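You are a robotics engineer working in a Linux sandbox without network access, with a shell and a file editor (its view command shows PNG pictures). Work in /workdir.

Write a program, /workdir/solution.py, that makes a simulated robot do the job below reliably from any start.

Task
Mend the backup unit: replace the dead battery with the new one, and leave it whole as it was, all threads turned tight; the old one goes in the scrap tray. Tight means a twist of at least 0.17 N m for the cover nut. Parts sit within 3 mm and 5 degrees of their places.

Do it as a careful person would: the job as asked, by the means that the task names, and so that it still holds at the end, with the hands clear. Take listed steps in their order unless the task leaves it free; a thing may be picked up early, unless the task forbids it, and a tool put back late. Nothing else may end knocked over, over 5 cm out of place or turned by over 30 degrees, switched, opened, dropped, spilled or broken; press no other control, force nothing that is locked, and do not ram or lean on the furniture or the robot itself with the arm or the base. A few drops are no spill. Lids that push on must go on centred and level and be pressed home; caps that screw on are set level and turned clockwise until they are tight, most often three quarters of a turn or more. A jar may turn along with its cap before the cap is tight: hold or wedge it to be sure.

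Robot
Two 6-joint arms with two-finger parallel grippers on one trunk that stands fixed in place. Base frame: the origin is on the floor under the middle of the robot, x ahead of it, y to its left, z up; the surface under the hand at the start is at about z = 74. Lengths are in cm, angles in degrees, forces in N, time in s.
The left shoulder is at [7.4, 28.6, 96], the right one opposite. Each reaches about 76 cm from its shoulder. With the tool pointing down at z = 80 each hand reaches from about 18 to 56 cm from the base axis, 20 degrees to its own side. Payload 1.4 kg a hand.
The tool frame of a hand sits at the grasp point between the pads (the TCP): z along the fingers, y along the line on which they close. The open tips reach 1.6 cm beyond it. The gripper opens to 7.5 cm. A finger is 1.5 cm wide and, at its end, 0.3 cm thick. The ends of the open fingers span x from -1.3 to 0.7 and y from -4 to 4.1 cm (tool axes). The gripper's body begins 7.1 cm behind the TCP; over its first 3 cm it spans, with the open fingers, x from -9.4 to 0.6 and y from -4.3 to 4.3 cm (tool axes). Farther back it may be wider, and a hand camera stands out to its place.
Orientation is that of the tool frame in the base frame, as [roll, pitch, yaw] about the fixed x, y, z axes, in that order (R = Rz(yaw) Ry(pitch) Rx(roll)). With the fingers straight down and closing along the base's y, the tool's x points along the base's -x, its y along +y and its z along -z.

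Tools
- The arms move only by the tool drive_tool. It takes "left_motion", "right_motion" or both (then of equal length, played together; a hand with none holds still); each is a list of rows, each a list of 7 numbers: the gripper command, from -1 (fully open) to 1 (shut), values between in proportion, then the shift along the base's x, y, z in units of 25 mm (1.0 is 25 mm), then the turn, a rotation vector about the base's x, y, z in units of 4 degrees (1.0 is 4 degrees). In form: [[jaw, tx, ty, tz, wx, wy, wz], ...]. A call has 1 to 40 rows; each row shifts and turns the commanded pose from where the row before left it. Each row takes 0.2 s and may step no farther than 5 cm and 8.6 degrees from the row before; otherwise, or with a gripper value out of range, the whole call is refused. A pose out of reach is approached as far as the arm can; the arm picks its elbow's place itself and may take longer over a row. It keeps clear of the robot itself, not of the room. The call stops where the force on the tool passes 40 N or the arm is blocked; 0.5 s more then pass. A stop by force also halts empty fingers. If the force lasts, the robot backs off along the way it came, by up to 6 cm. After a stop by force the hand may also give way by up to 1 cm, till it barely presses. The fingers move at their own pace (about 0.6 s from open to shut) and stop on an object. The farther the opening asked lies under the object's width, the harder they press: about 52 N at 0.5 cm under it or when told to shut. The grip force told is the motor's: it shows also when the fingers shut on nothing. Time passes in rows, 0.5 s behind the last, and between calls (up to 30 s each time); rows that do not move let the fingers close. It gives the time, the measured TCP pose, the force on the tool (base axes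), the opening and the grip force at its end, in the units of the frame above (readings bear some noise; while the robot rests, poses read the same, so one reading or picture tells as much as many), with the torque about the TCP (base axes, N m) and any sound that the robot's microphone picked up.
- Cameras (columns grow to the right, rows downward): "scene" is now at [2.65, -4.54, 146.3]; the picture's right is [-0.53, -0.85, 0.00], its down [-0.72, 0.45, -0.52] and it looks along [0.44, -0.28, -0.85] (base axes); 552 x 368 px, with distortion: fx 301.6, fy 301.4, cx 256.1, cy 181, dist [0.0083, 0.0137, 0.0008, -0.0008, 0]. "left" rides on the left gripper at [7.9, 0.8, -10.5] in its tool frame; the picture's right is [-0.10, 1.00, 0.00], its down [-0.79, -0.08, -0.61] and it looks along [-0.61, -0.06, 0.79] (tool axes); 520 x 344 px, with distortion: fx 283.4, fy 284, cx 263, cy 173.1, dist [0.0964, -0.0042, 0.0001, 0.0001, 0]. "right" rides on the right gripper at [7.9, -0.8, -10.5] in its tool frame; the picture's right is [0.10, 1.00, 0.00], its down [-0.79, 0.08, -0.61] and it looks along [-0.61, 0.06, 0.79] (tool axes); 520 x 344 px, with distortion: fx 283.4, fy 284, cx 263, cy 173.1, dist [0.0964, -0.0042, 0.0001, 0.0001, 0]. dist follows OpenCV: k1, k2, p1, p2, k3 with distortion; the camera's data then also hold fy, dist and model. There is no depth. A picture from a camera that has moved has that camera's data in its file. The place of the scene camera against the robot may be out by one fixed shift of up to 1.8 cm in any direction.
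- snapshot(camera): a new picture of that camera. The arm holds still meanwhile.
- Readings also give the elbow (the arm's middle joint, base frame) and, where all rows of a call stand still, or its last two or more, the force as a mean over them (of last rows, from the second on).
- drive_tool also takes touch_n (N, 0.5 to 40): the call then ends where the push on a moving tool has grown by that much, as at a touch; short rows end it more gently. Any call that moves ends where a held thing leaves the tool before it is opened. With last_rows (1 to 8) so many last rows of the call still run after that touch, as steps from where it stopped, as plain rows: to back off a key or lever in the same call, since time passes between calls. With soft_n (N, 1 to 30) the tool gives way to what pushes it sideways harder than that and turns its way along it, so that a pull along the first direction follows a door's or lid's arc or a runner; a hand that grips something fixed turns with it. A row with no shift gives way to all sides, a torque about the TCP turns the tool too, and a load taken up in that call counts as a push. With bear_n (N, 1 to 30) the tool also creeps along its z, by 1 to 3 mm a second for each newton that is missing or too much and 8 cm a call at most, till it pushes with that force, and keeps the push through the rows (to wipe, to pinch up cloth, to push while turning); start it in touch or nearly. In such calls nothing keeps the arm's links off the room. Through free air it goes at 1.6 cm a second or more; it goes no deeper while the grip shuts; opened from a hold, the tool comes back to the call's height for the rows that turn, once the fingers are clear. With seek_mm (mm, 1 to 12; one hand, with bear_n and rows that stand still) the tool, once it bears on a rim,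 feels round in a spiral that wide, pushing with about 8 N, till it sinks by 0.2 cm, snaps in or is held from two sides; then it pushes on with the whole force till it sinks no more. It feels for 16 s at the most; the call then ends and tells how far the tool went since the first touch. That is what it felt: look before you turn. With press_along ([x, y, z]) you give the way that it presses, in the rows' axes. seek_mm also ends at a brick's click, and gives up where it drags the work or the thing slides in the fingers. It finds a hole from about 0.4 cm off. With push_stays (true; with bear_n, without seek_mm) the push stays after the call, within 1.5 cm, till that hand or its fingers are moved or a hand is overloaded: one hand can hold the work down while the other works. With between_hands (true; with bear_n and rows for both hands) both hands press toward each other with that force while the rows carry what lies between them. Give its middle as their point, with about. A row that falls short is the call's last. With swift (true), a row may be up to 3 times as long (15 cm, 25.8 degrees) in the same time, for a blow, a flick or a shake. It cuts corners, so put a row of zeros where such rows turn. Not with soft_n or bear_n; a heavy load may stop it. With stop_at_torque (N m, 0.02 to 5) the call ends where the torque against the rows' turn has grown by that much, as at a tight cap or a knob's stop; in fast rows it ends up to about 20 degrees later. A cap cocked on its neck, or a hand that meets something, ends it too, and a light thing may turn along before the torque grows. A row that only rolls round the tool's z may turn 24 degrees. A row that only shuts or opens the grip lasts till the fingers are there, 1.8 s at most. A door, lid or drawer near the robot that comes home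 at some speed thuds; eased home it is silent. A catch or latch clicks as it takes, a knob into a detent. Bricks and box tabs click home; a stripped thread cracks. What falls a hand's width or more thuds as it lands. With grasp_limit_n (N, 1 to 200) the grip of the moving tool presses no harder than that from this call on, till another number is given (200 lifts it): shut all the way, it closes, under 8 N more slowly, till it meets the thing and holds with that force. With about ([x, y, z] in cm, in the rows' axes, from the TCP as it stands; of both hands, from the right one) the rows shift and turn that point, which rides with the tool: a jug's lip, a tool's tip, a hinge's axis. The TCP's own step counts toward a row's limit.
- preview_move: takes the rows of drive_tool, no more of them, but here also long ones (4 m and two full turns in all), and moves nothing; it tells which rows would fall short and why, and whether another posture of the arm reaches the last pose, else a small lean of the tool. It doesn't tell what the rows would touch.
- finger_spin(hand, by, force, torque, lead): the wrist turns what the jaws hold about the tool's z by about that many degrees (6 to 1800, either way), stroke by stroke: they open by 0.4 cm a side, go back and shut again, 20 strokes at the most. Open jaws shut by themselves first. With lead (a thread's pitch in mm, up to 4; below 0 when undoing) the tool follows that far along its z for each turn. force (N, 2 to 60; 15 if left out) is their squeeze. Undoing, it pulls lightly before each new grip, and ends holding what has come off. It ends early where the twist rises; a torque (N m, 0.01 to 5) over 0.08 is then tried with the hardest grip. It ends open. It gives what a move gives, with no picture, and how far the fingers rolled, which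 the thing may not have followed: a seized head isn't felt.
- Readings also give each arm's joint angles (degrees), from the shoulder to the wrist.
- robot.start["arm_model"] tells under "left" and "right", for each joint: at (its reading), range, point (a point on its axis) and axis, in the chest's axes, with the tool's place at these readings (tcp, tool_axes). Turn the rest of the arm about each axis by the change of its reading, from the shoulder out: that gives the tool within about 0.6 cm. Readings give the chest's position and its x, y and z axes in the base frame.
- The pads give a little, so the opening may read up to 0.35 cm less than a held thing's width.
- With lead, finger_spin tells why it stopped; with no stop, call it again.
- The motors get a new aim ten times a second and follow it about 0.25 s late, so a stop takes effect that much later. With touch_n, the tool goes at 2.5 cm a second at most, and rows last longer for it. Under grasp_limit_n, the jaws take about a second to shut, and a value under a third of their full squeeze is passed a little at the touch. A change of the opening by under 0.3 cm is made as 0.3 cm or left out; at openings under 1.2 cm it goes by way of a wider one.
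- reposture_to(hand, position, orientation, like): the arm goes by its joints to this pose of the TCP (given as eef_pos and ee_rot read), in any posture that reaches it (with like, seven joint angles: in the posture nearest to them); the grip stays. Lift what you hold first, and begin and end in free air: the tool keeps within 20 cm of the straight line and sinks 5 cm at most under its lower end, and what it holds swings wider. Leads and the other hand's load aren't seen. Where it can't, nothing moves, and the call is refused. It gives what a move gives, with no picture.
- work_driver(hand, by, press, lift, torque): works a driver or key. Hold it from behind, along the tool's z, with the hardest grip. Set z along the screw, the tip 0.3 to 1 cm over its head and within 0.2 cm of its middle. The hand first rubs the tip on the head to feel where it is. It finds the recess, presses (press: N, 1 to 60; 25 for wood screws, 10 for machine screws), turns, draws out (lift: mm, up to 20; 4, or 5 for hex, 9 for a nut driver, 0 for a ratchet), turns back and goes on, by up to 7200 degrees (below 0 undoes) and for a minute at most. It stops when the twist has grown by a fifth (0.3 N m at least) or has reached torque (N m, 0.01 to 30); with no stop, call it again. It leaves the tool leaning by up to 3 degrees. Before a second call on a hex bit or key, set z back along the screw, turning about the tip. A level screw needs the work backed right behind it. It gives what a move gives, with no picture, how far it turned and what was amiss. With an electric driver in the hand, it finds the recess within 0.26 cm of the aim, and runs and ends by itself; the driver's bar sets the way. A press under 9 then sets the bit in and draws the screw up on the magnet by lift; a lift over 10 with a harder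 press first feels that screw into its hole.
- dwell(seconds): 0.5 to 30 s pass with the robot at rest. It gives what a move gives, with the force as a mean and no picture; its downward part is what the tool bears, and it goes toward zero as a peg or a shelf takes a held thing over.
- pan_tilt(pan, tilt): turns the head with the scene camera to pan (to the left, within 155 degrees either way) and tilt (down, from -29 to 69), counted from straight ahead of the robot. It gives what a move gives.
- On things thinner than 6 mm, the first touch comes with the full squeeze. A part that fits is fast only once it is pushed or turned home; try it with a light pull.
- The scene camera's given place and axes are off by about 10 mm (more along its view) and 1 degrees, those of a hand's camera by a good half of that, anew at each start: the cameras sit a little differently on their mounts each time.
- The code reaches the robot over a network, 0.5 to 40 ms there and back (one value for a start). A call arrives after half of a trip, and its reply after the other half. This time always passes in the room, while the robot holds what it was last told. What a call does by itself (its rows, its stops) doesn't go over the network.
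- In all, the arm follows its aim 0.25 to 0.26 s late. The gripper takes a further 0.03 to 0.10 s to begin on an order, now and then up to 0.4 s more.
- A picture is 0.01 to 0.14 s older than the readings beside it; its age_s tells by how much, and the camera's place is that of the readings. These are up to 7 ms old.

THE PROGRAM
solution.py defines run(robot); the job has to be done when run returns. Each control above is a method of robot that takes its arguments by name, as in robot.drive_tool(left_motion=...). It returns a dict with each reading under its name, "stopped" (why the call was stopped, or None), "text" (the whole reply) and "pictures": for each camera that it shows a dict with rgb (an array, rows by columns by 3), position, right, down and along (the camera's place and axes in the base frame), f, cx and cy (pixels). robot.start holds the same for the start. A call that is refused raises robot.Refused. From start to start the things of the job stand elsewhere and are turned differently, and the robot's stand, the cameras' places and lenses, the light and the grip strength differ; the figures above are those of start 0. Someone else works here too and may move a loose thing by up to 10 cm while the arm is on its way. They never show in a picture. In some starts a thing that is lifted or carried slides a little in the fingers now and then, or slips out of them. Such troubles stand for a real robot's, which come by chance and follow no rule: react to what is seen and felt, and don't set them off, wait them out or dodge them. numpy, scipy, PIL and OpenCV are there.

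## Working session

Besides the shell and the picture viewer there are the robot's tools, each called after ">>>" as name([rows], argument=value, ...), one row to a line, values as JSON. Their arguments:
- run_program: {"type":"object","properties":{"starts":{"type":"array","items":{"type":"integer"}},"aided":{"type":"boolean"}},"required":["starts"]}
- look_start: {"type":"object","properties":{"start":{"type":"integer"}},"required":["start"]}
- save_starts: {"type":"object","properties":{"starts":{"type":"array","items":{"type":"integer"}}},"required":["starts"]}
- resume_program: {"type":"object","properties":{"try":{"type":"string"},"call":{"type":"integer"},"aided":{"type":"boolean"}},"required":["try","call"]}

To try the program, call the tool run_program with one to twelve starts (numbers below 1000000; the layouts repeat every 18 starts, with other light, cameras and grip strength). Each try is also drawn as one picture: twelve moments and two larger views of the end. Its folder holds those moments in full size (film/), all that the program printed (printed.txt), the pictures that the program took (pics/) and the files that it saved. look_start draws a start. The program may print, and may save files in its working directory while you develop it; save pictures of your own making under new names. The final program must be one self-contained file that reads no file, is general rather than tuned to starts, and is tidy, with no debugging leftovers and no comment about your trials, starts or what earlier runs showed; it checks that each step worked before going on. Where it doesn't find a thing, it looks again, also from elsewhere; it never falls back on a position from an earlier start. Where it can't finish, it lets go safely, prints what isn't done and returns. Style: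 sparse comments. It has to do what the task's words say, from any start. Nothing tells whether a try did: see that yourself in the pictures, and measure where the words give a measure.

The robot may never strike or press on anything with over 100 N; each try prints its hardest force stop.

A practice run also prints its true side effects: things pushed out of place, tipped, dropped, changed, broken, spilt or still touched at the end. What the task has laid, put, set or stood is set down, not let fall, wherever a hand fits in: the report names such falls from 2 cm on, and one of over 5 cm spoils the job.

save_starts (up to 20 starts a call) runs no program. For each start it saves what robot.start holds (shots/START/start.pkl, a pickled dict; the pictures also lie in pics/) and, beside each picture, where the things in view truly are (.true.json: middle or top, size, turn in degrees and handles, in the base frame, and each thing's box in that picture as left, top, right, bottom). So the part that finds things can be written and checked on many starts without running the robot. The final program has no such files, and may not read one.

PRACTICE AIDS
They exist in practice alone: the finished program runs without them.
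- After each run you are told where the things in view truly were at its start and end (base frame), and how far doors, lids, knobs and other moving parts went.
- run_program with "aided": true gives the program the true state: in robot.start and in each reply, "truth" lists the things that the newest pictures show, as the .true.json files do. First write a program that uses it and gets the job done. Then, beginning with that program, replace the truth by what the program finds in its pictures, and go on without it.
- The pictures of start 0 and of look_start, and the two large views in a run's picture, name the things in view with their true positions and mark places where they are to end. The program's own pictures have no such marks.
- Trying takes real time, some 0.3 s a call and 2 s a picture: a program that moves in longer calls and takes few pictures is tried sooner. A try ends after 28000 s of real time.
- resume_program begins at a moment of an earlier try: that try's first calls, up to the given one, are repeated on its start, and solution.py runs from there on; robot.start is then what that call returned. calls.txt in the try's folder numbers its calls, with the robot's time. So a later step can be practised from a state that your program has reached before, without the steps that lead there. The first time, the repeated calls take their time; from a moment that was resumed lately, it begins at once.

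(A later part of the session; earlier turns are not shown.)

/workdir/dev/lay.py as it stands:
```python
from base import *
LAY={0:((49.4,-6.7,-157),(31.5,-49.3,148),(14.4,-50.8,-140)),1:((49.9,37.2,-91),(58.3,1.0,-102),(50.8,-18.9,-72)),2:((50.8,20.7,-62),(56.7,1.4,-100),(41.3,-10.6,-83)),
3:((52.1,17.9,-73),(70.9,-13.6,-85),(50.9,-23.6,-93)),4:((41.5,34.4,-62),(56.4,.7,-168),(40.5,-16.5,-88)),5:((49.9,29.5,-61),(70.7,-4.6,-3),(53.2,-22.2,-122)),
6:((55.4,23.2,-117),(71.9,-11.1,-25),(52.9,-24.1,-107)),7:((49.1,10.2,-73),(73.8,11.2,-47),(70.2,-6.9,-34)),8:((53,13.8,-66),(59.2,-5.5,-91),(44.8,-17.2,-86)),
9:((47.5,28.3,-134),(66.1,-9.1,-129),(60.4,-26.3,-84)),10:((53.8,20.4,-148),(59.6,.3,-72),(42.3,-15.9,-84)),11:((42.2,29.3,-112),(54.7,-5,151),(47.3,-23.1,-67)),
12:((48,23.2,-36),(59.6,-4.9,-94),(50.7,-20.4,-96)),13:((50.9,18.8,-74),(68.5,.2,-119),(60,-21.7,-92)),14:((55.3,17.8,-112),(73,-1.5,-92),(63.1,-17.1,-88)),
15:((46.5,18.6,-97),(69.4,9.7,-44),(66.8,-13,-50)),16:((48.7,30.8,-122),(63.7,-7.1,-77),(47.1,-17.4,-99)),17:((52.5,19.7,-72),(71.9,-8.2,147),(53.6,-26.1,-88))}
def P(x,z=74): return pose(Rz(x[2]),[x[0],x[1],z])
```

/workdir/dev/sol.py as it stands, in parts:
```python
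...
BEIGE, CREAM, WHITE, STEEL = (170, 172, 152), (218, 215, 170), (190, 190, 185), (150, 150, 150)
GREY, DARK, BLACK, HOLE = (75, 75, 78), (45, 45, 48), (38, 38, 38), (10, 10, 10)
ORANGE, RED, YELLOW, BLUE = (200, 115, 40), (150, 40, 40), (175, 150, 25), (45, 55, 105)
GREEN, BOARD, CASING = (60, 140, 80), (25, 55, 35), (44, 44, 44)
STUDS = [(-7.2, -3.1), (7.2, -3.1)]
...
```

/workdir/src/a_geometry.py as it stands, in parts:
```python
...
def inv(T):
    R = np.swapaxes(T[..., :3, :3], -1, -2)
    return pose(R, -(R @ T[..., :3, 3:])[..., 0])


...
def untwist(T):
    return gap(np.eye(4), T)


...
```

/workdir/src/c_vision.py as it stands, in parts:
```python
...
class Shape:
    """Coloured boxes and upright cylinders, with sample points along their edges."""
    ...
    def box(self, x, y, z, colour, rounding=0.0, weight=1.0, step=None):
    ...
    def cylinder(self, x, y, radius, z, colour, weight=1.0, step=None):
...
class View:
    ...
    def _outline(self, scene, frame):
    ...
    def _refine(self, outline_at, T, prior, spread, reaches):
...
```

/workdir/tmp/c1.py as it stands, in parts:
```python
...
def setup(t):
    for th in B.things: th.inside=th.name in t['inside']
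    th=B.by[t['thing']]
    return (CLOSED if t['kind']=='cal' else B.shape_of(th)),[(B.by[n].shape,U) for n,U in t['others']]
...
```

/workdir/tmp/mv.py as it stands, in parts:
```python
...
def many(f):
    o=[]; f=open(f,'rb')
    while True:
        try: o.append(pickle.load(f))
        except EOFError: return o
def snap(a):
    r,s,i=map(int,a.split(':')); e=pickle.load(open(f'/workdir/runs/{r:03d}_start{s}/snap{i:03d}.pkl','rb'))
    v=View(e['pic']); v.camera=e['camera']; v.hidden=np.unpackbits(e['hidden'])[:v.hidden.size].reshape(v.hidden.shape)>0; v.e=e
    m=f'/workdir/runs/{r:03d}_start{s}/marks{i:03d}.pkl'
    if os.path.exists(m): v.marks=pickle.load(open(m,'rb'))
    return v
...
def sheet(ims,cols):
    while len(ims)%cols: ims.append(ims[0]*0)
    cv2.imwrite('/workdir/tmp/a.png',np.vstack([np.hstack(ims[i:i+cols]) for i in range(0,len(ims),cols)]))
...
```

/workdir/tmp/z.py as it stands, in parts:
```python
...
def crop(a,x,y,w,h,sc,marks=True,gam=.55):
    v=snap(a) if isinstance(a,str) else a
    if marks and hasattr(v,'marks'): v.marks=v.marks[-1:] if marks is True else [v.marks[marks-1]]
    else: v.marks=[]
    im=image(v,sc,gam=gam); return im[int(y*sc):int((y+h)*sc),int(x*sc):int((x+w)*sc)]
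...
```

View /workdir/tmp/a.png

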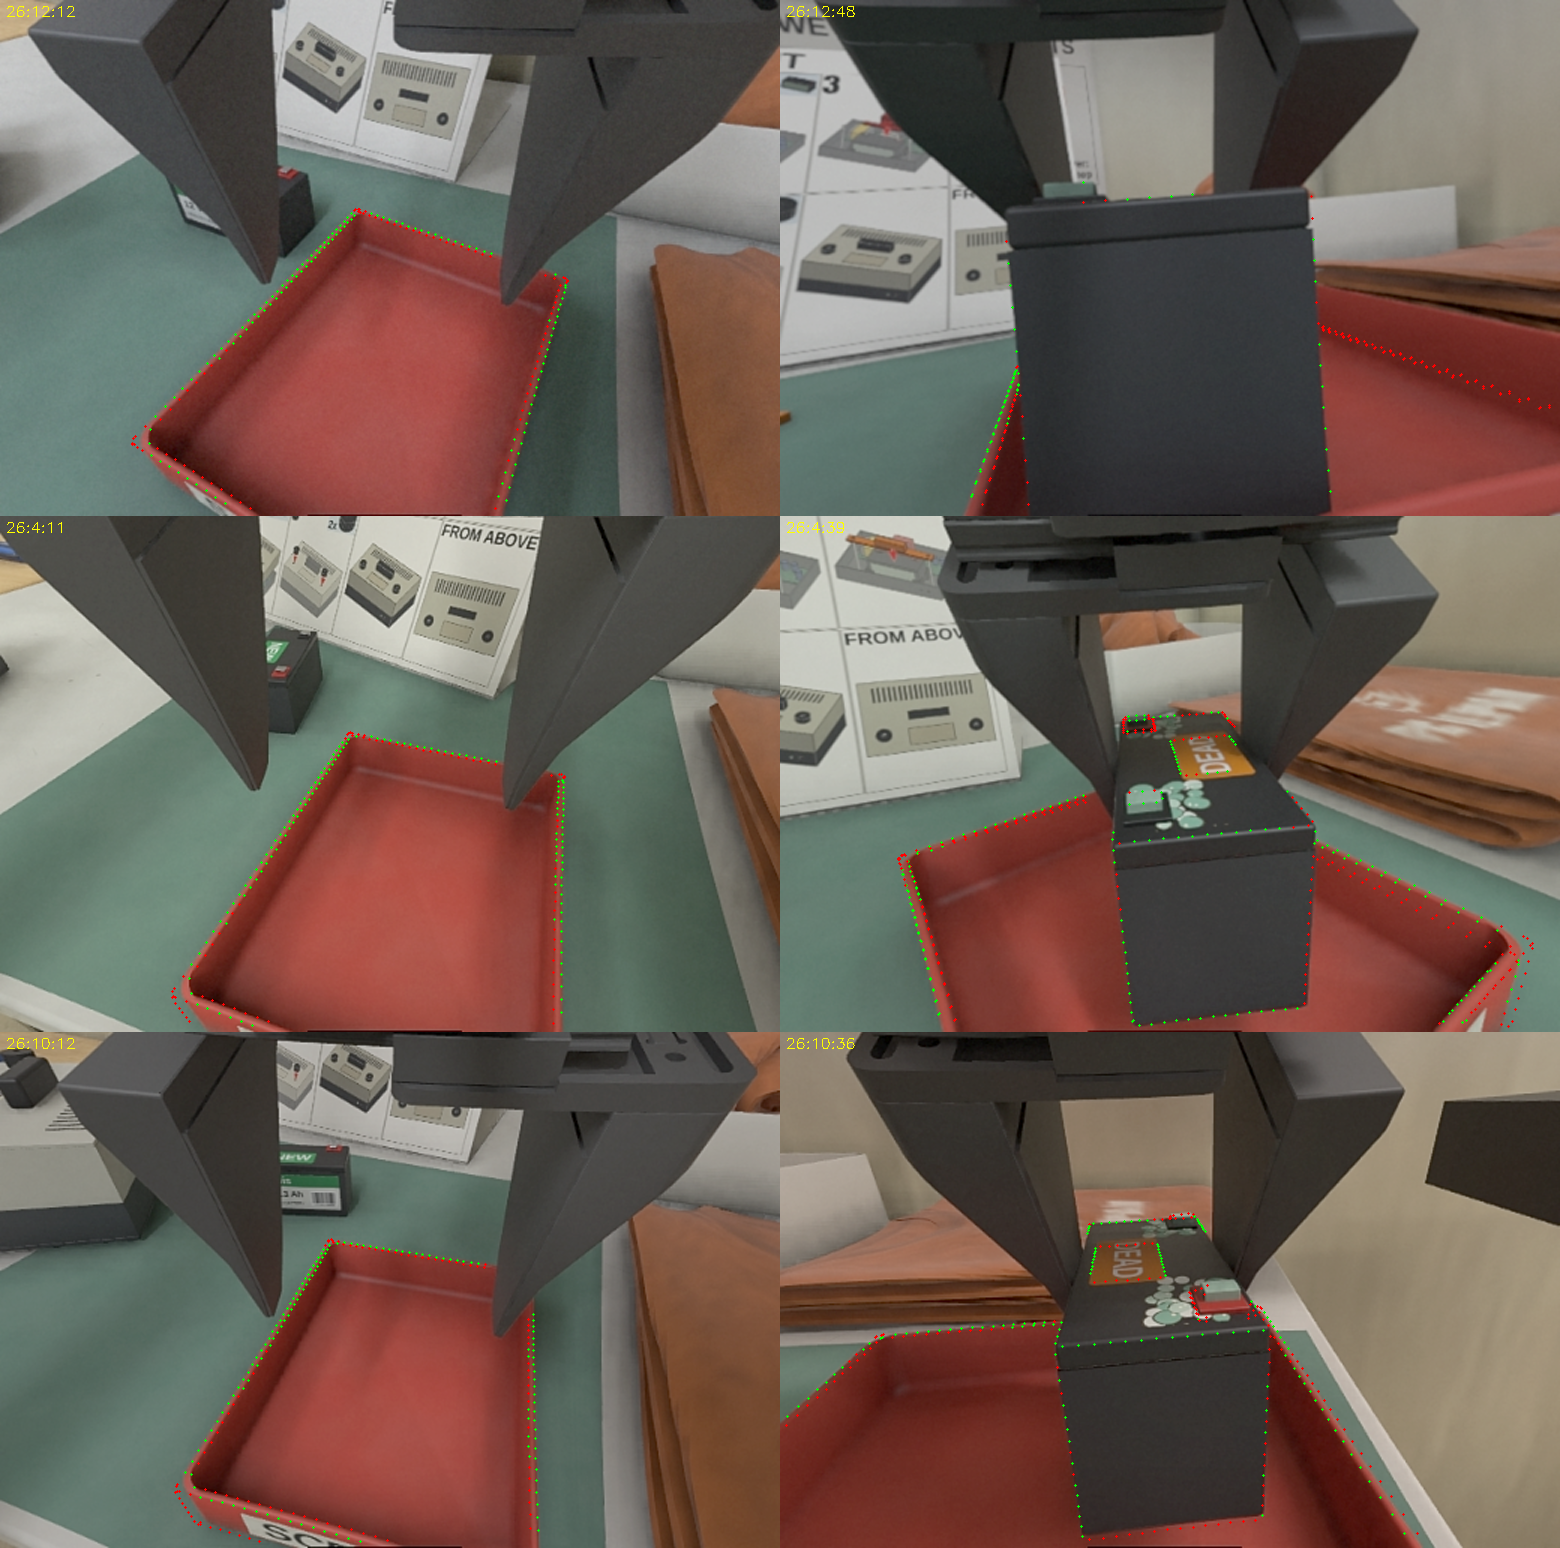

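```bash
cd /workdir/tmp && cat z.py; cat > e1.py <<'E'
from c1 import *
for r,st in((26,4),(26,10),(26,12),(26,1)):
    for t in many(f'/workdir/runs/{r:03d}_start{st}/tracks.pkl'):
        if 'battery' in t['thing'] or 'bridge' in t['thing']: print(st,t['n'],t['kind'],t['thing'][:4],'%.2f'%t['fit'],end=' | ')
    print()
E
python e1.py
```

```text
from mv import *
def crop(a,x,y,w,h,sc,marks=True,gam=.55):
    v=snap(a) if isinstance(a,str) else a
    if marks and hasattr(v,'marks'): v.marks=v.marks[-1:] if marks is True else [v.marks[marks-1]]
    else: v.marks=[]
    im=image(v,sc,gam=gam); return im[int(y*sc):int((y+h)*sc),int(x*sc):int((x+w)*sc)]
if __name__=='__main__':
    sheet([crop('24:8:51',180,110,170,230,3.6),crop('24:8:16',165,110,170,230,3.6),crop('24:8:44',175,110,170,230,3.6)],3)
    a=cv2.imread('/workdir/tmp/a.png')
    sheet([crop('24:8:40',140,140,255,130,3.6),crop('24:8:59',135,150,255,130,3.6,1)],2)
    b=cv2.imread('/workdir/tmp/a.png'); w=min(a.shape[1],b.shape[1])
    cv2.imwrite('/workdir/tmp/a.png',np.vstack([a[:,:w],b[:,:w]]))
4 12 see new  0.85 | 4 13 see new  0.83 | 4 14 gauge new  0.78 | 4 15 gauge new  0.70 | 4 16 see new  0.81 | 4 34 gauge cont 0.75 | 4 35 gauge cont 0.63 | 4 36 see cont 0.83 | 4 38 gauge dead 0.47 | 4 39 gauge dead 0.62 | 4 40 see dead 0.73 | 4 41 see new  0.78 | 4 42 gauge new  0.64 | 4 43 gauge new  0.61 | 4 44 gauge new  0.56 | 4 45 seat new  0.53 | 4 46 see cont 0.79 | 4 47 gauge cont 0.69 | 4 48 gauge cont 0.84 | 4 49 gauge cont 0.83 | 4 50 seat cont 0.71 | 
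10 13 see new  0.88 | 10 31 gauge cont 0.69 | 10 32 gauge cont 0.40 | 10 33 see cont 0.50 | 10 33 see cont 0.53 | 10 35 gauge dead 0.54 | 10 36 gauge dead 0.58 | 10 37 see dead 0.52 | 10 37 see dead 0.55 | 10 38 see new  0.84 | 10 39 gauge new  0.75 | 10 40 gauge new  0.85 | 10 41 see new  0.83 | 10 42 see new  0.92 | 10 43 gauge new  0.78 | 10 44 gauge new  0.71 | 10 45 gauge new  0.67 | 10 46 seat new  0.58 | 10 47 see cont 0.55 | 10 47 see cont 0.53 | 10 48 gauge cont 0.37 | 10 49 gauge cont 0.71 | 10 50 gauge cont 0.71 | 10 51 seat cont 0.78 | 
12 13 see new  0.88 | 12 14 see new  0.10 | 12 14 see new  0.18 | 12 16 see new  0.12 | 12 16 see new  0.87 | 12 17 see new  0.82 | 12 18 gauge new  0.64 | 12 19 gauge new  0.77 | 12 20 see new  0.80 | 12 41 gauge cont 0.64 | 12 42 gauge cont 0.47 | 12 43 see cont 0.53 | 12 43 see cont 0.65 | 12 45 gauge dead 0.73 | 12 46 gauge dead 0.79 | 12 48 gauge dead 0.66 | 12 50 gauge dead 0.61 | 12 52 gauge dead 0.58 | 12 54 gauge dead 0.64 | 12 56 gauge dead 0.59 | 
1 12 see new  0.92 | 1 13 see new  0.06 | 1 13 see new  0.24 | 1 15 see new  0.11 | 1 15 see new  0.75 | 1 16 see new  0.91 | 1 17 see new  0.22 | 1 17 see new  0.86 | 1 18 see new  0.11 | 1 18 see new  0.20 | 1 20 see new  0.23 | 1 20 see new  0.19 | 1 22 see new  0.24 | 1 22 see new  0.19 | 1 24 see new  0.22 | 1 24 see new  0.20 | 1 26 see new  0.22 | 1 26 see new  0.19 | 
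```

```bash
cd /workdir/tmp && cat > e2.py <<'E'
from z import *
sheet([crop(a,140,110,240,230,2.2) for a in('26:4:38','26:4:44','26:4:45','26:10:37','26:10:32','26:10:33','26:10:47','26:10:48','26:12:42')],3)
E
python e2.py
```

```text
(no output)
```

View /workdir/tmp/a.png

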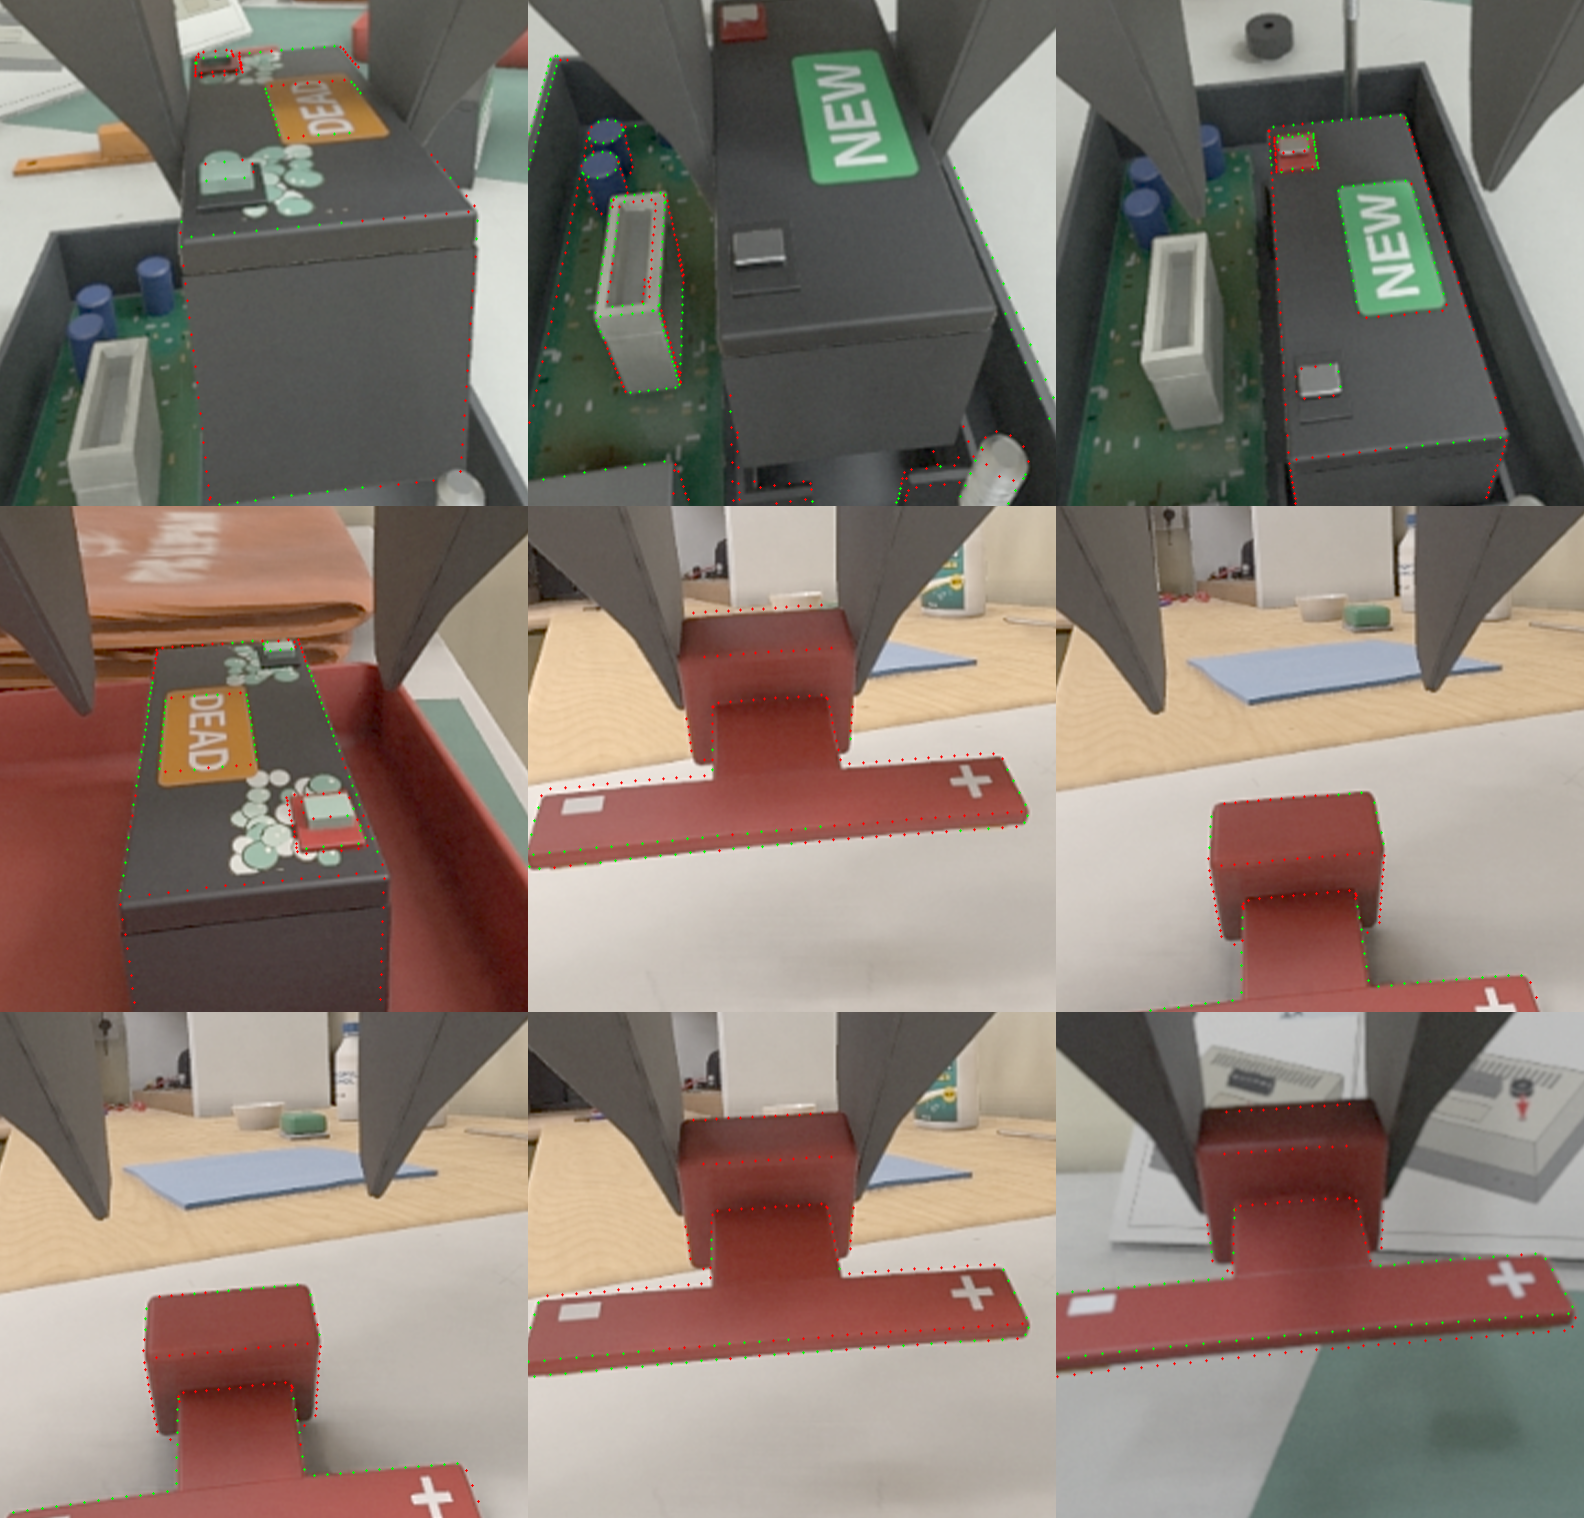

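```bash
cd /workdir/tmp && cat > e3.py <<'E'
from c1 import *
seen={}
for n in (12,34,38,45):
  for t in snap(f'26:4:{n}').e['truth']: seen[t['name']]=t
for k,t in seen.items(): print(k,{a:b for a,b in t.items() if a not in('name','box')})
E
python e3.py; ls ../runs | tail -20
```

```text
backup unit case {'centre': [41.4, 34.4, 78.9], 'size': [20.0, 13.0, 9.9], 'yaw': -62.0, 'tilt': 0, 'foot_top_z': [74.0, 83.9]}
new battery {'centre': [39.5, 33.4, 77.6], 'size': [9.7, 4.3, 5.6], 'yaw': -63.0, 'tilt': 0, 'foot_top_z': [74.8, 80.4]}
backup unit cover {'centre': [61.6, 42.4, 77.5], 'size': [20.0, 13.0, 7.0], 'yaw': 30.0, 'tilt': 0, 'foot_top_z': [74.0, 81.0]}
cover nut {'centre': [37.3, 52.3, 74.8], 'size': [2.4, 2.4, 1.6], 'yaw': 69.0, 'tilt': 0, 'foot_top_z': [74.0, 75.6]}
scrap tray {'top': [40.5, -16.5, 74.4], 'size': [14.4, 18.4], 'yaw': -88.0}
backup unit leaflet {'centre': [78.5, -0.3, 87.3], 'size': [42.0, 19.3, 26.5], 'yaw': -107.0, 'tilt': 0, 'foot_top_z': [74.0, 100.5]}
folded orange t-shirt {'centre': [52.5, -48.4, 74.9], 'size': [28.6, 37.2, 2.0], 'yaw': -91.0, 'tilt': 0, 'foot_top_z': [73.6, 76.2]}
clamp bar {'centre': [57.1, 14.0, 75.2], 'size': [16.4, 1.8, 2.4], 'yaw': 30.0, 'tilt': 0, 'foot_top_z': [74.0, 76.4]}
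contact bridge {'centre': [54.3, 1.4, 75.0], 'size': [8.4, 4.8, 4.0], 'yaw': -150.0, 'tilt': 32, 'foot_top_z': [72.0, 77.9]}
dead battery {'centre': [39.6, 33.4, 83.6], 'size': [9.7, 4.3, 5.6], 'yaw': -62.0, 'tilt': 0, 'foot_top_z': [80.8, 86.4]}
screen cloth {'centre': [53.2, 70.2, 74.3], 'corners': [[62.3, 80.4, 74.3], [42.6, 79.3, 74.3], [43.7, 59.5, 74.3], [63.4, 60.6, 74.3]], 'top_z': 74.4, 'own_corners': [[43.7, 59.5, 74.3], [63.4, 60.6, 74.3], [62.3, 80.4, 74.3], [42.6, 79.3, 74.3]], 'lies_open': 1.0}
019_start8
020_start0
020_start1
020_start13
020_start16
020_start3
020_start6
020_start7
020_start9
021_start3
022_start3
024_start10
024_start12
024_start4
024_start8
025_start8
026_start1
026_start10
026_start12
026_start4
```

```bash
cd /workdir/tmp && cat > e4.py <<'E'
from c1 import *
def battery(p,label=GREEN):
    s = Shape().box((-4.85, 4.85), (-2.15, 2.15), (p['lid'], p['H']), CASING,p['rd'])
    s.box((-4.85+p['ix'], 4.85-p['ix']), (-2.15+p['iy'], 2.15-p['iy']), (0, p['lid']), CASING)
    H=p['H']
    s.box((-p['lx'], p['lx']), (p['ly0'], p['ly1']), (H, H+.01), label)
    s.box((p['rx0'], p['rx1']), (p['ry0'], p['ry1']), (H, H+p['rh']), RED)
    for k in (-1, 1):
        s.box((k*p['tx0'], k*p['tx1']), (p['ty0'], p['ty1']), (H+p['tz'], 5.6), STEEL, weight=0.5)
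    y=-2.15+p['iy']
    s.box((-p['sx'], p['sx']), (y-.01,y), (p['s0'], p['s1']), WHITE)
    return s.box((-p['sx'], p['sx']), (y-.01,y), (p['s1'], p['s2']), GREEN)
PB=dict(lid=4.7,H=5.2,rd=.03,ix=.04,iy=.04,lx=2.05,ly0=-1.73,ly1=.33,rx0=2.85,rx1=4.3,ry0=.8,ry1=2,rh=.1,tx0=3.25,tx1=3.89,ty0=1,ty1=1.9,tz=.1,sx=4.32,s0=.77,s1=3.07,s2=4.24)
def bridge(p,label=None):
    s = Shape((0, 2.6, 4.2), 0.25).box((-p['w'], p['w']), (p['y0'], 3.4), (p['z0'], 8.2), RED, p['rd'])
    s.box((-1.2, 1.2), (2.5, 2.7), (4.2, p['z0']), YELLOW, weight=0)
    return s.box((-p['a'], p['a']), (p['c1'], p['y0']), (p['a0'], p['a1']), RED).box((-4.2, 4.2), (-1.4, p['c1']), (p['b0'], p['a1']), RED,p['rb'])
PG=dict(w=1.78,y0=1.8,z0=5.08,rd=.15,a=1.2,c1=-.15,a0=6.5,a1=6.9,b0=6.55,rb=.03)
def bar(p,label=None):
    s = Shape((0, -3.1, 6)).box((-8.2, 8.2), (-3.1-p['w'], -3.1+p['w']), (6.0, p['t']), ORANGE,p['rb'])
    for x, y in STUDS: s.cylinder(x, y, p['r'], (p['t'], p['t']+.01), BLACK, step=0.15)
    return s.box((-p['hx'], p['hx']), (-3.1-p['hy'], -3.1+p['hy']), (p['t'], p['H']), ORANGE, p['rd'])
PR=dict(w=.9,t=6.43,rb=.03,r=.33,hx=2.8,hy=.7,H=8.38,rd=.15)
key=sys.argv[1]; make,p={'battery':(battery,PB),'bridge':(bridge,PG),'bar':(bar,PR)}[key]
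V={}
for r,st in((26,4),(26,10),(26,12),(26,1)):
    for t in many(f'/workdir/runs/{r:03d}_start{st}/tracks.pkl'):
        if key in t['thing'] and t['fit']>.35 and not(st==12 and t['n']>48): V[st,t['n']]=(snap(f"{r}:{st}:{t['n']}"),t,setup(t)[1])
def one(v,t,oth,shape):
    tc=inv(v.camera); T=tc@t['out']; oth=[(s,tc@U) for s,U in oth]
    m=v._refine(lambda U:v._outline([(shape,U)]+oth,U),T,T,np.array([.3,.3,.3,3,3,3]),(3,2,2))
    return m
def score(p,keep=False):
    sh={'new':make(p,GREEN),'dea':make(p,ORANGE)} ; o=[]
    for v,t,oth in V.values():
        m=one(v,t,oth,sh.get(t['thing'][:3],sh['new']))
        if keep: t['out']=v.camera@m.T
        o.append((m.sure@np.exp(-(m.r/.8)**2)/m.sure.sum(),m.fit))
    if keep: print(np.mean(o,0),np.array(o)[:,1],flush=True)
    return np.mean(o,0)[0]
for step in(.06,.06,.03,.02):
    best=score(p,True); best=score(p)
    for k in p:
        for d in(step,-step):
            n=0
            while n<3 and (k not in('rd','rb','ix','iy','rh','tz') or p[k]+d>=0):
                q={**p,k:round(p[k]+d,3)}; s=score(q)
                if s<=best+1e-4: break
                p,best,n=q,s,n+1
            if n: break
    print(p,flush=True)
score(p,True)
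E
export OMP_NUM_THREADS=1; (timeout 560 python e4.py battery > e4a.txt 2>&1 &) ; timeout 270 python e4.py bridge; timeout 270 python e4.py bar; sleep 5; cat e4a.txt
```

```text
[0.81 0.75] [0.87 0.77 0.85 0.91 0.82 0.82 0.89 0.82 0.8  0.5  0.54 0.57 0.49 0.82 0.83 0.84 0.74 0.62 0.77]
{'w': 1.78, 'y0': 1.8, 'z0': 5.02, 'rd': 0.21, 'a': 1.2, 'c1': -0.15, 'a0': 6.56, 'a1': 6.9, 'b0': 6.55, 'rb': 0.03}
[0.82 0.74] [0.84 0.73 0.77 0.9  0.86 0.79 0.85 0.8  0.79 0.49 0.56 0.58 0.49 0.82 0.84 0.82 0.75 0.61 0.78]
{'w': 1.78, 'y0': 1.74, 'z0': 5.08, 'rd': 0.39, 'a': 1.2, 'c1': -0.15, 'a0': 6.62, 'a1': 6.9, 'b0': 6.55, 'rb': 0.03}
[0.85 0.76] [0.83 0.81 0.89 0.99 0.87 0.84 0.85 0.78 0.78 0.51 0.6  0.62 0.5  0.81 0.81 0.8  0.78 0.63 0.81]
{'w': 1.81, 'y0': 1.74, 'z0': 5.08, 'rd': 0.42, 'a': 1.2, 'c1': -0.15, 'a0': 6.53, 'a1': 6.9, 'b0': 6.55, 'rb': 0.03}
[0.87 0.78] [0.82 0.83 0.96 0.99 0.88 0.83 0.85 0.79 0.8  0.52 0.67 0.72 0.5  0.82 0.83 0.84 0.78 0.64 0.81]
{'w': 1.81, 'y0': 1.72, 'z0': 5.06, 'rd': 0.42, 'a': 1.2, 'c1': -0.15, 'a0': 6.53, 'a1': 6.9, 'b0': 6.55, 'rb': 0.03}
[0.88 0.8 ] [0.88 0.82 0.96 0.99 0.88 0.86 0.88 0.81 0.81 0.51 0.72 0.72 0.5  0.82 0.84 0.89 0.78 0.64 0.82]
[0.88 0.83] [0.73 0.81 0.93 0.93 0.89 0.65 0.72 0.91 0.86 0.87 0.82 0.91 0.85 0.82 0.9  0.87 0.87 0.75 0.79 0.68]
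{'w': 0.9, 't': 6.49, 'rb': 0.09, 'r': 0.33, 'hx': 2.8, 'hy': 0.7, 'H': 8.38, 'rd': 0.21}
[0.9  0.84] [0.76 0.63 0.93 0.96 0.64 0.72 0.86 0.88 0.93 0.86 0.9  0.93 0.91 0.85 0.92 0.87 0.9  0.84 0.85 0.67]
{'w': 0.9, 't': 6.49, 'rb': 0.09, 'r': 0.33, 'hx': 2.8, 'hy': 0.7, 'H': 8.38, 'rd': 0.21}
[0.91 0.85] [0.76 0.64 0.95 0.97 0.66 0.74 0.86 0.9  0.94 0.86 0.9  0.91 0.91 0.86 0.92 0.89 0.9  0.84 0.85 0.73]
{'w': 0.9, 't': 6.46, 'rb': 0.09, 'r': 0.33, 'hx': 2.8, 'hy': 0.7, 'H': 8.38, 'rd': 0.21}
[0.91 0.85] [0.75 0.65 0.97 0.97 0.69 0.73 0.87 0.94 0.89 0.86 0.88 0.92 0.91 0.84 0.92 0.91 0.9  0.86 0.85 0.72]
{'w': 0.9, 't': 6.48, 'rb': 0.09, 'r': 0.33, 'hx': 2.8, 'hy': 0.7, 'H': 8.4, 'rd': 0.21}
[0.91 0.85] [0.75 0.68 0.96 0.97 0.71 0.71 0.86 0.94 0.88 0.86 0.88 0.92 0.91 0.84 0.92 0.91 0.9  0.85 0.85 0.75]
[0.8  0.65] [0.77 0.79 0.59 0.5  0.76 0.47 0.56 0.75 0.72 0.58 0.54 0.52 0.47 0.79 0.51 0.52 0.59 0.8  0.55 0.64 0.8  0.77 0.67 0.67 0.64 0.53 0.78 0.75 0.77 0.5  0.63 0.76 0.32
 0.53 0.38 0.89 0.83 0.83 0.8 ]
{'lid': 4.76, 'H': 5.26, 'rd': 0.09, 'ix': 0.04, 'iy': 0.1, 'lx': 2.05, 'ly0': -1.73, 'ly1': 0.33, 'rx0': 2.85, 'rx1': 4.3, 'ry0': 0.8, 'ry1': 2.12, 'rh': 0.04, 'tx0': 3.25, 'tx1': 3.89, 'ty0': 0.94, 'ty1': 1.96, 'tz': 0.1, 'sx': 4.32, 's0': 0.77, 's1': 3.01, 's2': 4.18}
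[0.83 0.6 ] [0.78 0.75 0.54 0.51 0.72 0.5  0.55 0.69 0.66 0.59 0.54 0.5  0.35 0.78 0.49 0.54 0.56 0.76 0.56 0.65 0.76 0.72 0.57 0.6  0.56 0.5  0.73 0.74 0.76 0.44 0.53 0.74 0.17
 0.13 0.16 0.83 0.83 0.84 0.73]
```

```bash
cd /workdir/tmp && pkill -f e4.py; sed -i "s/o.append((m.sure@np.exp(-(m.r\/.8)\*\*2)\/m.sure.sum(),m.fit))/o.append((m.sure@np.exp(-(m.r\/.8)**2)*m.fit\/max(m.sure@(np.abs(m.r)<1),1e-6),m.fit))/; s/H=5.2,rd=.03,/H=5.2,/; s/CASING,p\['rd'\])/CASING)/; s/PG=dict(w=1.78,y0=1.8,z0=5.08,rd=.15,a=1.2,c1=-.15,a0=6.5,a1=6.9,b0=6.55,rb=.03)/PG=dict(w=1.8,y0=1.75,z0=5.06,rd=.36,a=1.2,c1=-.15,a0=6.53,a1=6.9,b0=6.55,rb=.0)/; s/for step in(.06,.06,.03,.02)/for step in(.06,.04,.02)/" e4.py; export OMP_NUM_THREADS=1; (timeout 570 python e4.py battery > e4a.txt 2>&1 &) ; timeout 270 python e4.py bridge; sleep 240; cat e4a.txt
```

```text
[0.69 0.77] [0.84 0.82 0.93 0.99 0.88 0.85 0.87 0.8  0.83 0.52 0.58 0.57 0.49 0.84 0.82 0.86 0.74 0.59 0.81]
{'w': 1.8, 'y0': 1.69, 'z0': 5.12, 'rd': 0.48, 'a': 1.2, 'c1': -0.15, 'a0': 6.53, 'a1': 6.9, 'b0': 6.55, 'rb': 0.0}
[0.72 0.8 ] [0.89 0.84 0.91 1.   0.9  0.86 0.86 0.8  0.81 0.57 0.71 0.76 0.52 0.81 0.82 0.9  0.77 0.65 0.82]
{'w': 1.8, 'y0': 1.69, 'z0': 5.16, 'rd': 0.52, 'a': 1.2, 'c1': -0.15, 'a0': 6.53, 'a1': 6.9, 'b0': 6.55, 'rb': 0.04}
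[0.74 0.81] [0.89 0.84 0.93 0.99 0.94 0.85 0.87 0.81 0.8  0.55 0.74 0.75 0.52 0.81 0.81 0.87 0.78 0.69 0.9 ]
{'w': 1.82, 'y0': 1.69, 'z0': 5.14, 'rd': 0.52, 'a': 1.18, 'c1': -0.15, 'a0': 6.53, 'a1': 6.9, 'b0': 6.55, 'rb': 0.02}
[0.75 0.82] [0.91 0.85 0.92 1.   0.95 0.86 0.88 0.81 0.85 0.56 0.75 0.76 0.51 0.86 0.83 0.88 0.78 0.65 0.91]
[0.56 0.64] [0.77 0.77 0.58 0.48 0.76 0.41 0.57 0.73 0.71 0.59 0.53 0.5  0.47 0.8  0.52 0.53 0.58 0.8  0.54 0.64 0.8  0.79 0.68 0.67 0.63 0.53 0.79 0.75 0.76 0.53 0.64 0.76 0.33
 0.5  0.22 0.9  0.83 0.83 0.78]
{'lid': 4.88, 'H': 5.2, 'ix': 0.04, 'iy': 0.04, 'lx': 2.05, 'ly0': -1.73, 'ly1': 0.33, 'rx0': 2.85, 'rx1': 4.24, 'ry0': 0.8, 'ry1': 1.94, 'rh': 0.16, 'tx0': 3.25, 'tx1': 3.89, 'ty0': 1, 'ty1': 1.84, 'tz': 0.04, 'sx': 4.32, 's0': 0.77, 's1': 3.01, 's2': 4.18}
[0.6  0.68] [0.81 0.87 0.55 0.52 0.78 0.48 0.6  0.78 0.74 0.63 0.57 0.57 0.46 0.8  0.54 0.54 0.56 0.82 0.59 0.64 0.82 0.81 0.71 0.71 0.67 0.62 0.79 0.8  0.82 0.5  0.62 0.78 0.71
 0.49 0.39 0.88 0.83 0.84 0.78]
{'lid': 4.84, 'H': 5.2, 'ix': 0.0, 'iy': 0.0, 'lx': 2.01, 'ly0': -1.73, 'ly1': 0.29, 'rx0': 2.85, 'rx1': 4.24, 'ry0': 0.8, 'ry1': 1.9, 'rh': 0.12, 'tx0': 3.25, 'tx1': 3.85, 'ty0': 1, 'ty1': 1.84, 'tz': 0.0, 'sx': 4.28, 's0': 0.77, 's1': 3.01, 's2': 4.18}
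[0.67 0.76] [0.88 0.86 0.78 0.68 0.86 0.55 0.66 0.79 0.81 0.68 0.64 0.54 0.59 0.85 0.57 0.57 0.59 0.85 0.81 0.86 0.84 0.94 0.78 0.69 0.67 0.65 0.9  0.85 0.85 0.62 0.77 0.83 0.71
 0.76 0.74 0.9  0.89 0.9  0.82]
{'lid': 4.84, 'H': 5.2, 'ix': 0.0, 'iy': 0.0, 'lx': 2.01, 'ly0': -1.71, 'ly1': 0.29, 'rx0': 2.85, 'rx1': 4.24, 'ry0': 0.8, 'ry1': 1.9, 'rh': 0.14, 'tx0': 3.25, 'tx1': 3.87, 'ty0': 1, 'ty1': 1.84, 'tz': 0.02, 'sx': 4.28, 's0': 0.77, 's1': 3.01, 's2': 4.18}
[0.67 0.76] [0.88 0.84 0.76 0.72 0.85 0.56 0.66 0.8  0.83 0.67 0.64 0.57 0.57 0.85 0.56 0.57 0.58 0.86 0.81 0.85 0.86 0.94 0.78 0.7  0.68 0.63 0.9  0.85 0.85 0.63 0.72 0.86 0.7
 0.79 0.68 0.9  0.88 0.9  0.82]
```

```bash
cd /workdir/tmp && cat > e5.py <<'E'
import sys; sys.argv=['','bridge']
exec(open('e4.py').read().split('for step in')[0])
from z import crop
p={'w': 1.8, 'y0': 1.72, 'z0': 5.1, 'rd': 0.42, 'a': 1.2, 'c1': -0.15, 'a0': 6.53, 'a1': 6.9, 'b0': 6.55, 'rb': 0.0}
score(p,True);score(p,True); ims=[]
for k in((10,32),(10,48),(10,31),(10,51),(4,49),(4,50)):
    v,t,oth=V[k]; m=one(v,t,oth,make(p)); v.marks=[m.marks]; ims.append(crop(v,135,130,250,180,3))
sheet(ims,2)
E
python e5.py
```

```text
[0.7  0.78] [0.88 0.84 0.92 0.99 0.89 0.85 0.86 0.81 0.82 0.53 0.68 0.64 0.51 0.83 0.82 0.88 0.75 0.6  0.78]
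[0.71 0.79] [0.88 0.84 0.91 0.99 0.89 0.86 0.86 0.81 0.81 0.54 0.71 0.67 0.52 0.83 0.82 0.88 0.76 0.61 0.81]
```

View /workdir/tmp/a.png

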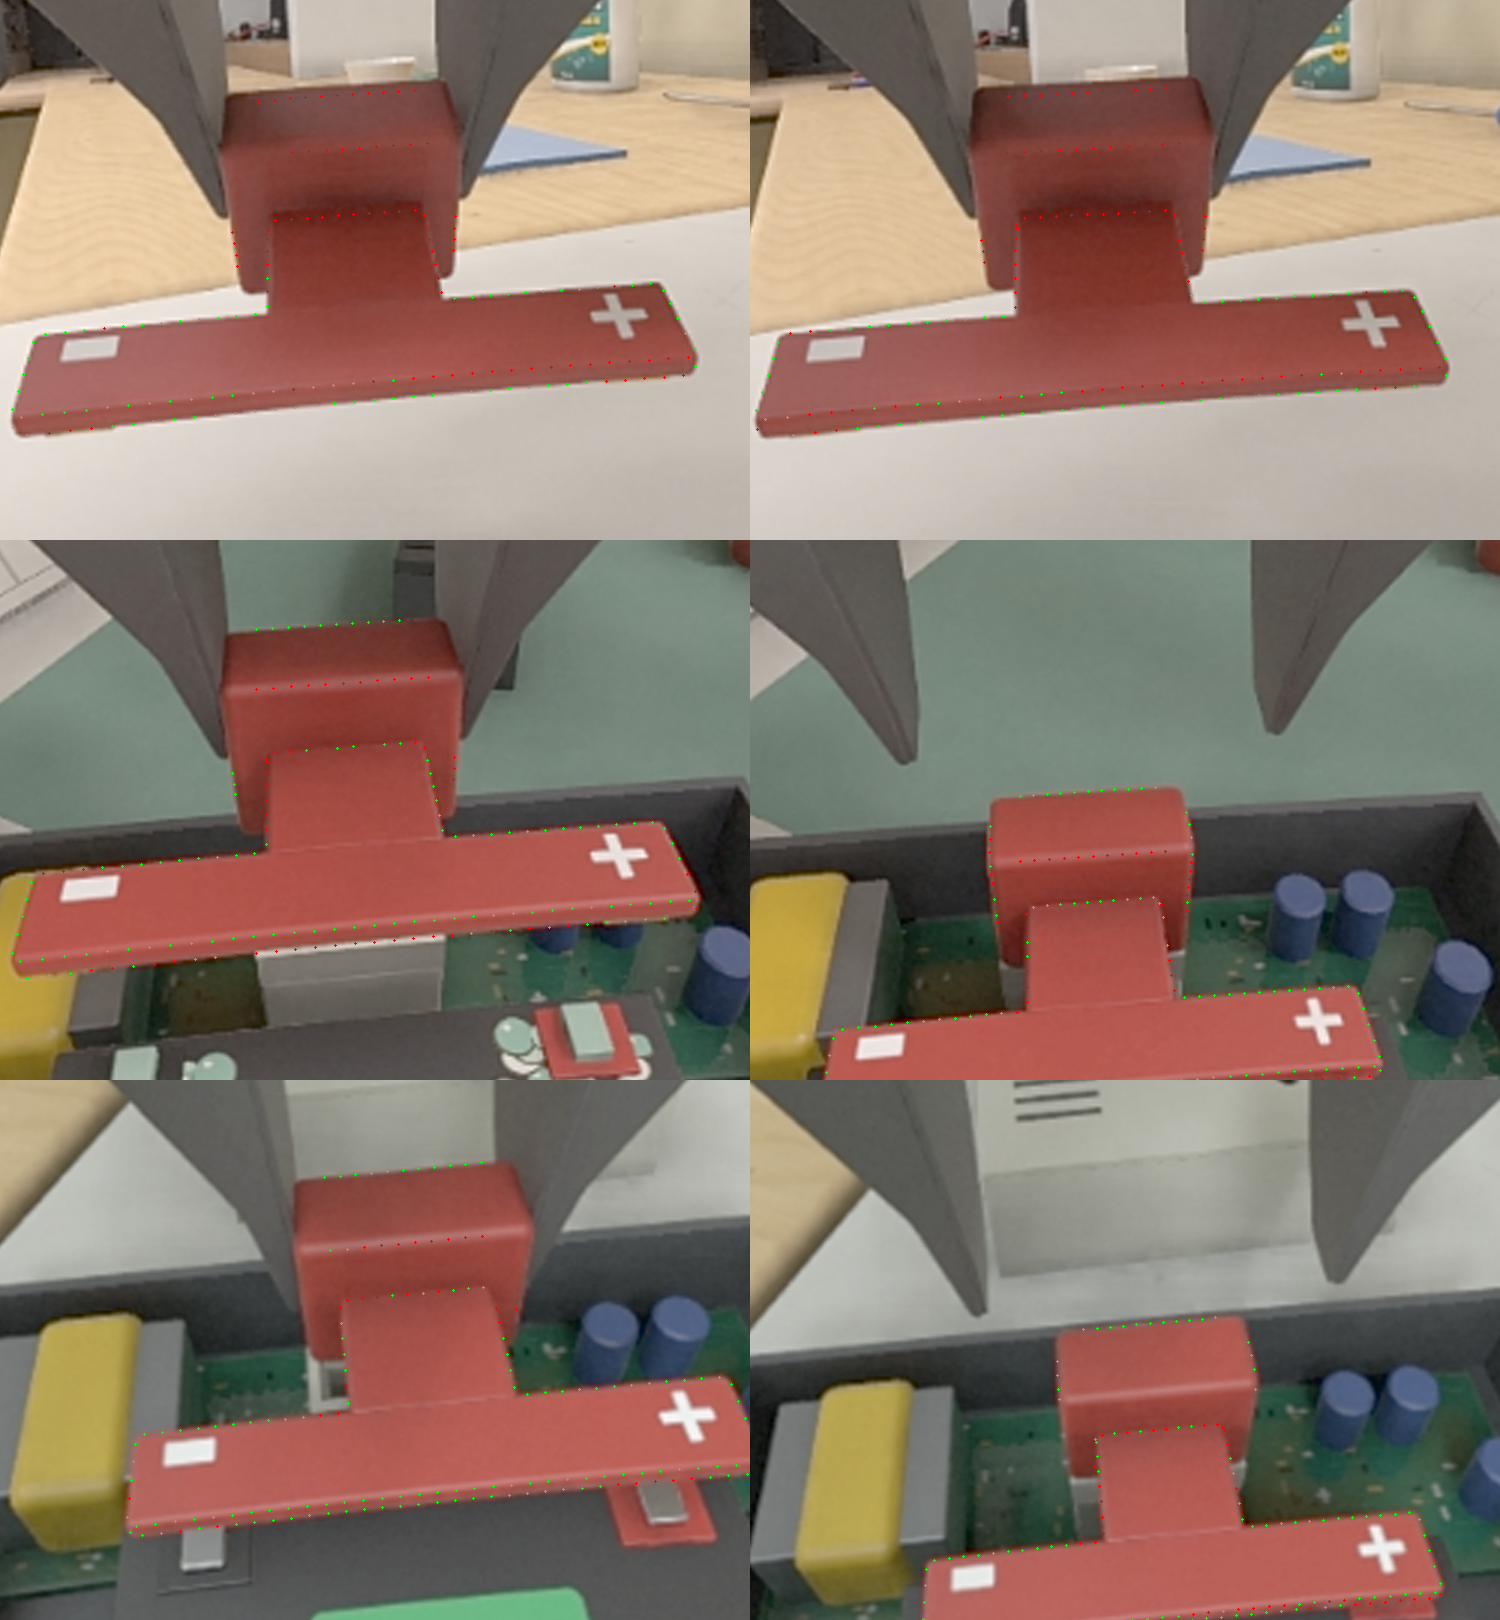

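```bash
cd /workdir/tmp && python - <<'E'
s=open('e4.py').read()
s=s.replace("(p['y0'], 3.4), (p['z0'], 8.2), RED, p['rd'])","(p['y0'], p['y1']), (p['z0'], p['H']), RED, .2)")
s=s.replace("PG=dict(w=1.8,y0=1.75,z0=5.06,rd=.36,a=1.2,c1=-.15,a0=6.53,a1=6.9,b0=6.55,rb=.0)","PG=dict(w=1.76,y0=1.8,y1=3.4,H=8.05,z0=5.1,a=1.2,c0=-1.4,c1=-.15,a0=6.55,a1=6.9,b0=6.55,rb=.06)")
s=s.replace("(-1.4, p['c1'])","(p['c0'], p['c1'])").replace("for step in(.06,.04,.02)","for step in(.08,.06,.04,.03,.02)")
s+='''
for v,t,oth in V.values():
    if t['kind']=='seat': print(untwist(inv(t['T'])@t['out']))
'''
open('e4.py','w').write(s)
E
timeout 550 python e4.py bridge
```

```text
[0.6  0.71] [0.87 0.82 0.7  0.74 0.88 0.81 0.83 0.77 0.76 0.48 0.54 0.59 0.46 0.72 0.72 0.82 0.77 0.63 0.54]
{'w': 1.76, 'y0': 1.72, 'y1': 3.32, 'H': 8.13, 'z0': 5.26, 'a': 1.2, 'c0': -1.4, 'c1': -0.15, 'a0': 6.55, 'a1': 6.9, 'b0': 6.55, 'rb': 0.06}
[0.67 0.77] [0.89 0.84 0.9  0.96 0.91 0.86 0.88 0.78 0.83 0.48 0.56 0.6  0.47 0.87 0.84 0.87 0.8  0.64 0.73]
{'w': 1.76, 'y0': 1.72, 'y1': 3.32, 'H': 8.13, 'z0': 5.26, 'a': 1.2, 'c0': -1.4, 'c1': -0.15, 'a0': 6.55, 'a1': 6.9, 'b0': 6.55, 'rb': 0.0}
[0.69 0.78] [0.89 0.86 0.85 0.94 0.9  0.85 0.84 0.76 0.88 0.53 0.59 0.61 0.5  0.89 0.88 0.88 0.79 0.6  0.71]
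{'w': 1.76, 'y0': 1.72, 'y1': 3.32, 'H': 8.13, 'z0': 5.3, 'a': 1.2, 'c0': -1.4, 'c1': -0.15, 'a0': 6.55, 'a1': 6.86, 'b0': 6.55, 'rb': 0.0}
[0.7  0.77] [0.89 0.87 0.9  0.94 0.9  0.86 0.82 0.75 0.82 0.51 0.6  0.62 0.47 0.87 0.87 0.84 0.84 0.64 0.71]
{'w': 1.79, 'y0': 1.72, 'y1': 3.32, 'H': 8.13, 'z0': 5.24, 'a': 1.2, 'c0': -1.4, 'c1': -0.15, 'a0': 6.49, 'a1': 6.86, 'b0': 6.55, 'rb': 0.0}
[0.7  0.78] [0.89 0.86 0.88 0.94 0.9  0.85 0.88 0.83 0.83 0.51 0.59 0.6  0.46 0.87 0.87 0.9  0.84 0.63 0.72]
{'w': 1.77, 'y0': 1.72, 'y1': 3.32, 'H': 8.13, 'z0': 5.22, 'a': 1.18, 'c0': -1.4, 'c1': -0.15, 'a0': 6.49, 'a1': 6.86, 'b0': 6.53, 'rb': 0.0}
[0.7  0.78] [0.9  0.86 0.87 0.93 0.9  0.86 0.88 0.83 0.87 0.5  0.59 0.61 0.49 0.9  0.87 0.88 0.82 0.6  0.72]
[-0.05  0.12  0.38  3.47  0.42  0.24]
[ 0.02  0.1   0.28  2.59 -0.39 -0.25]
```

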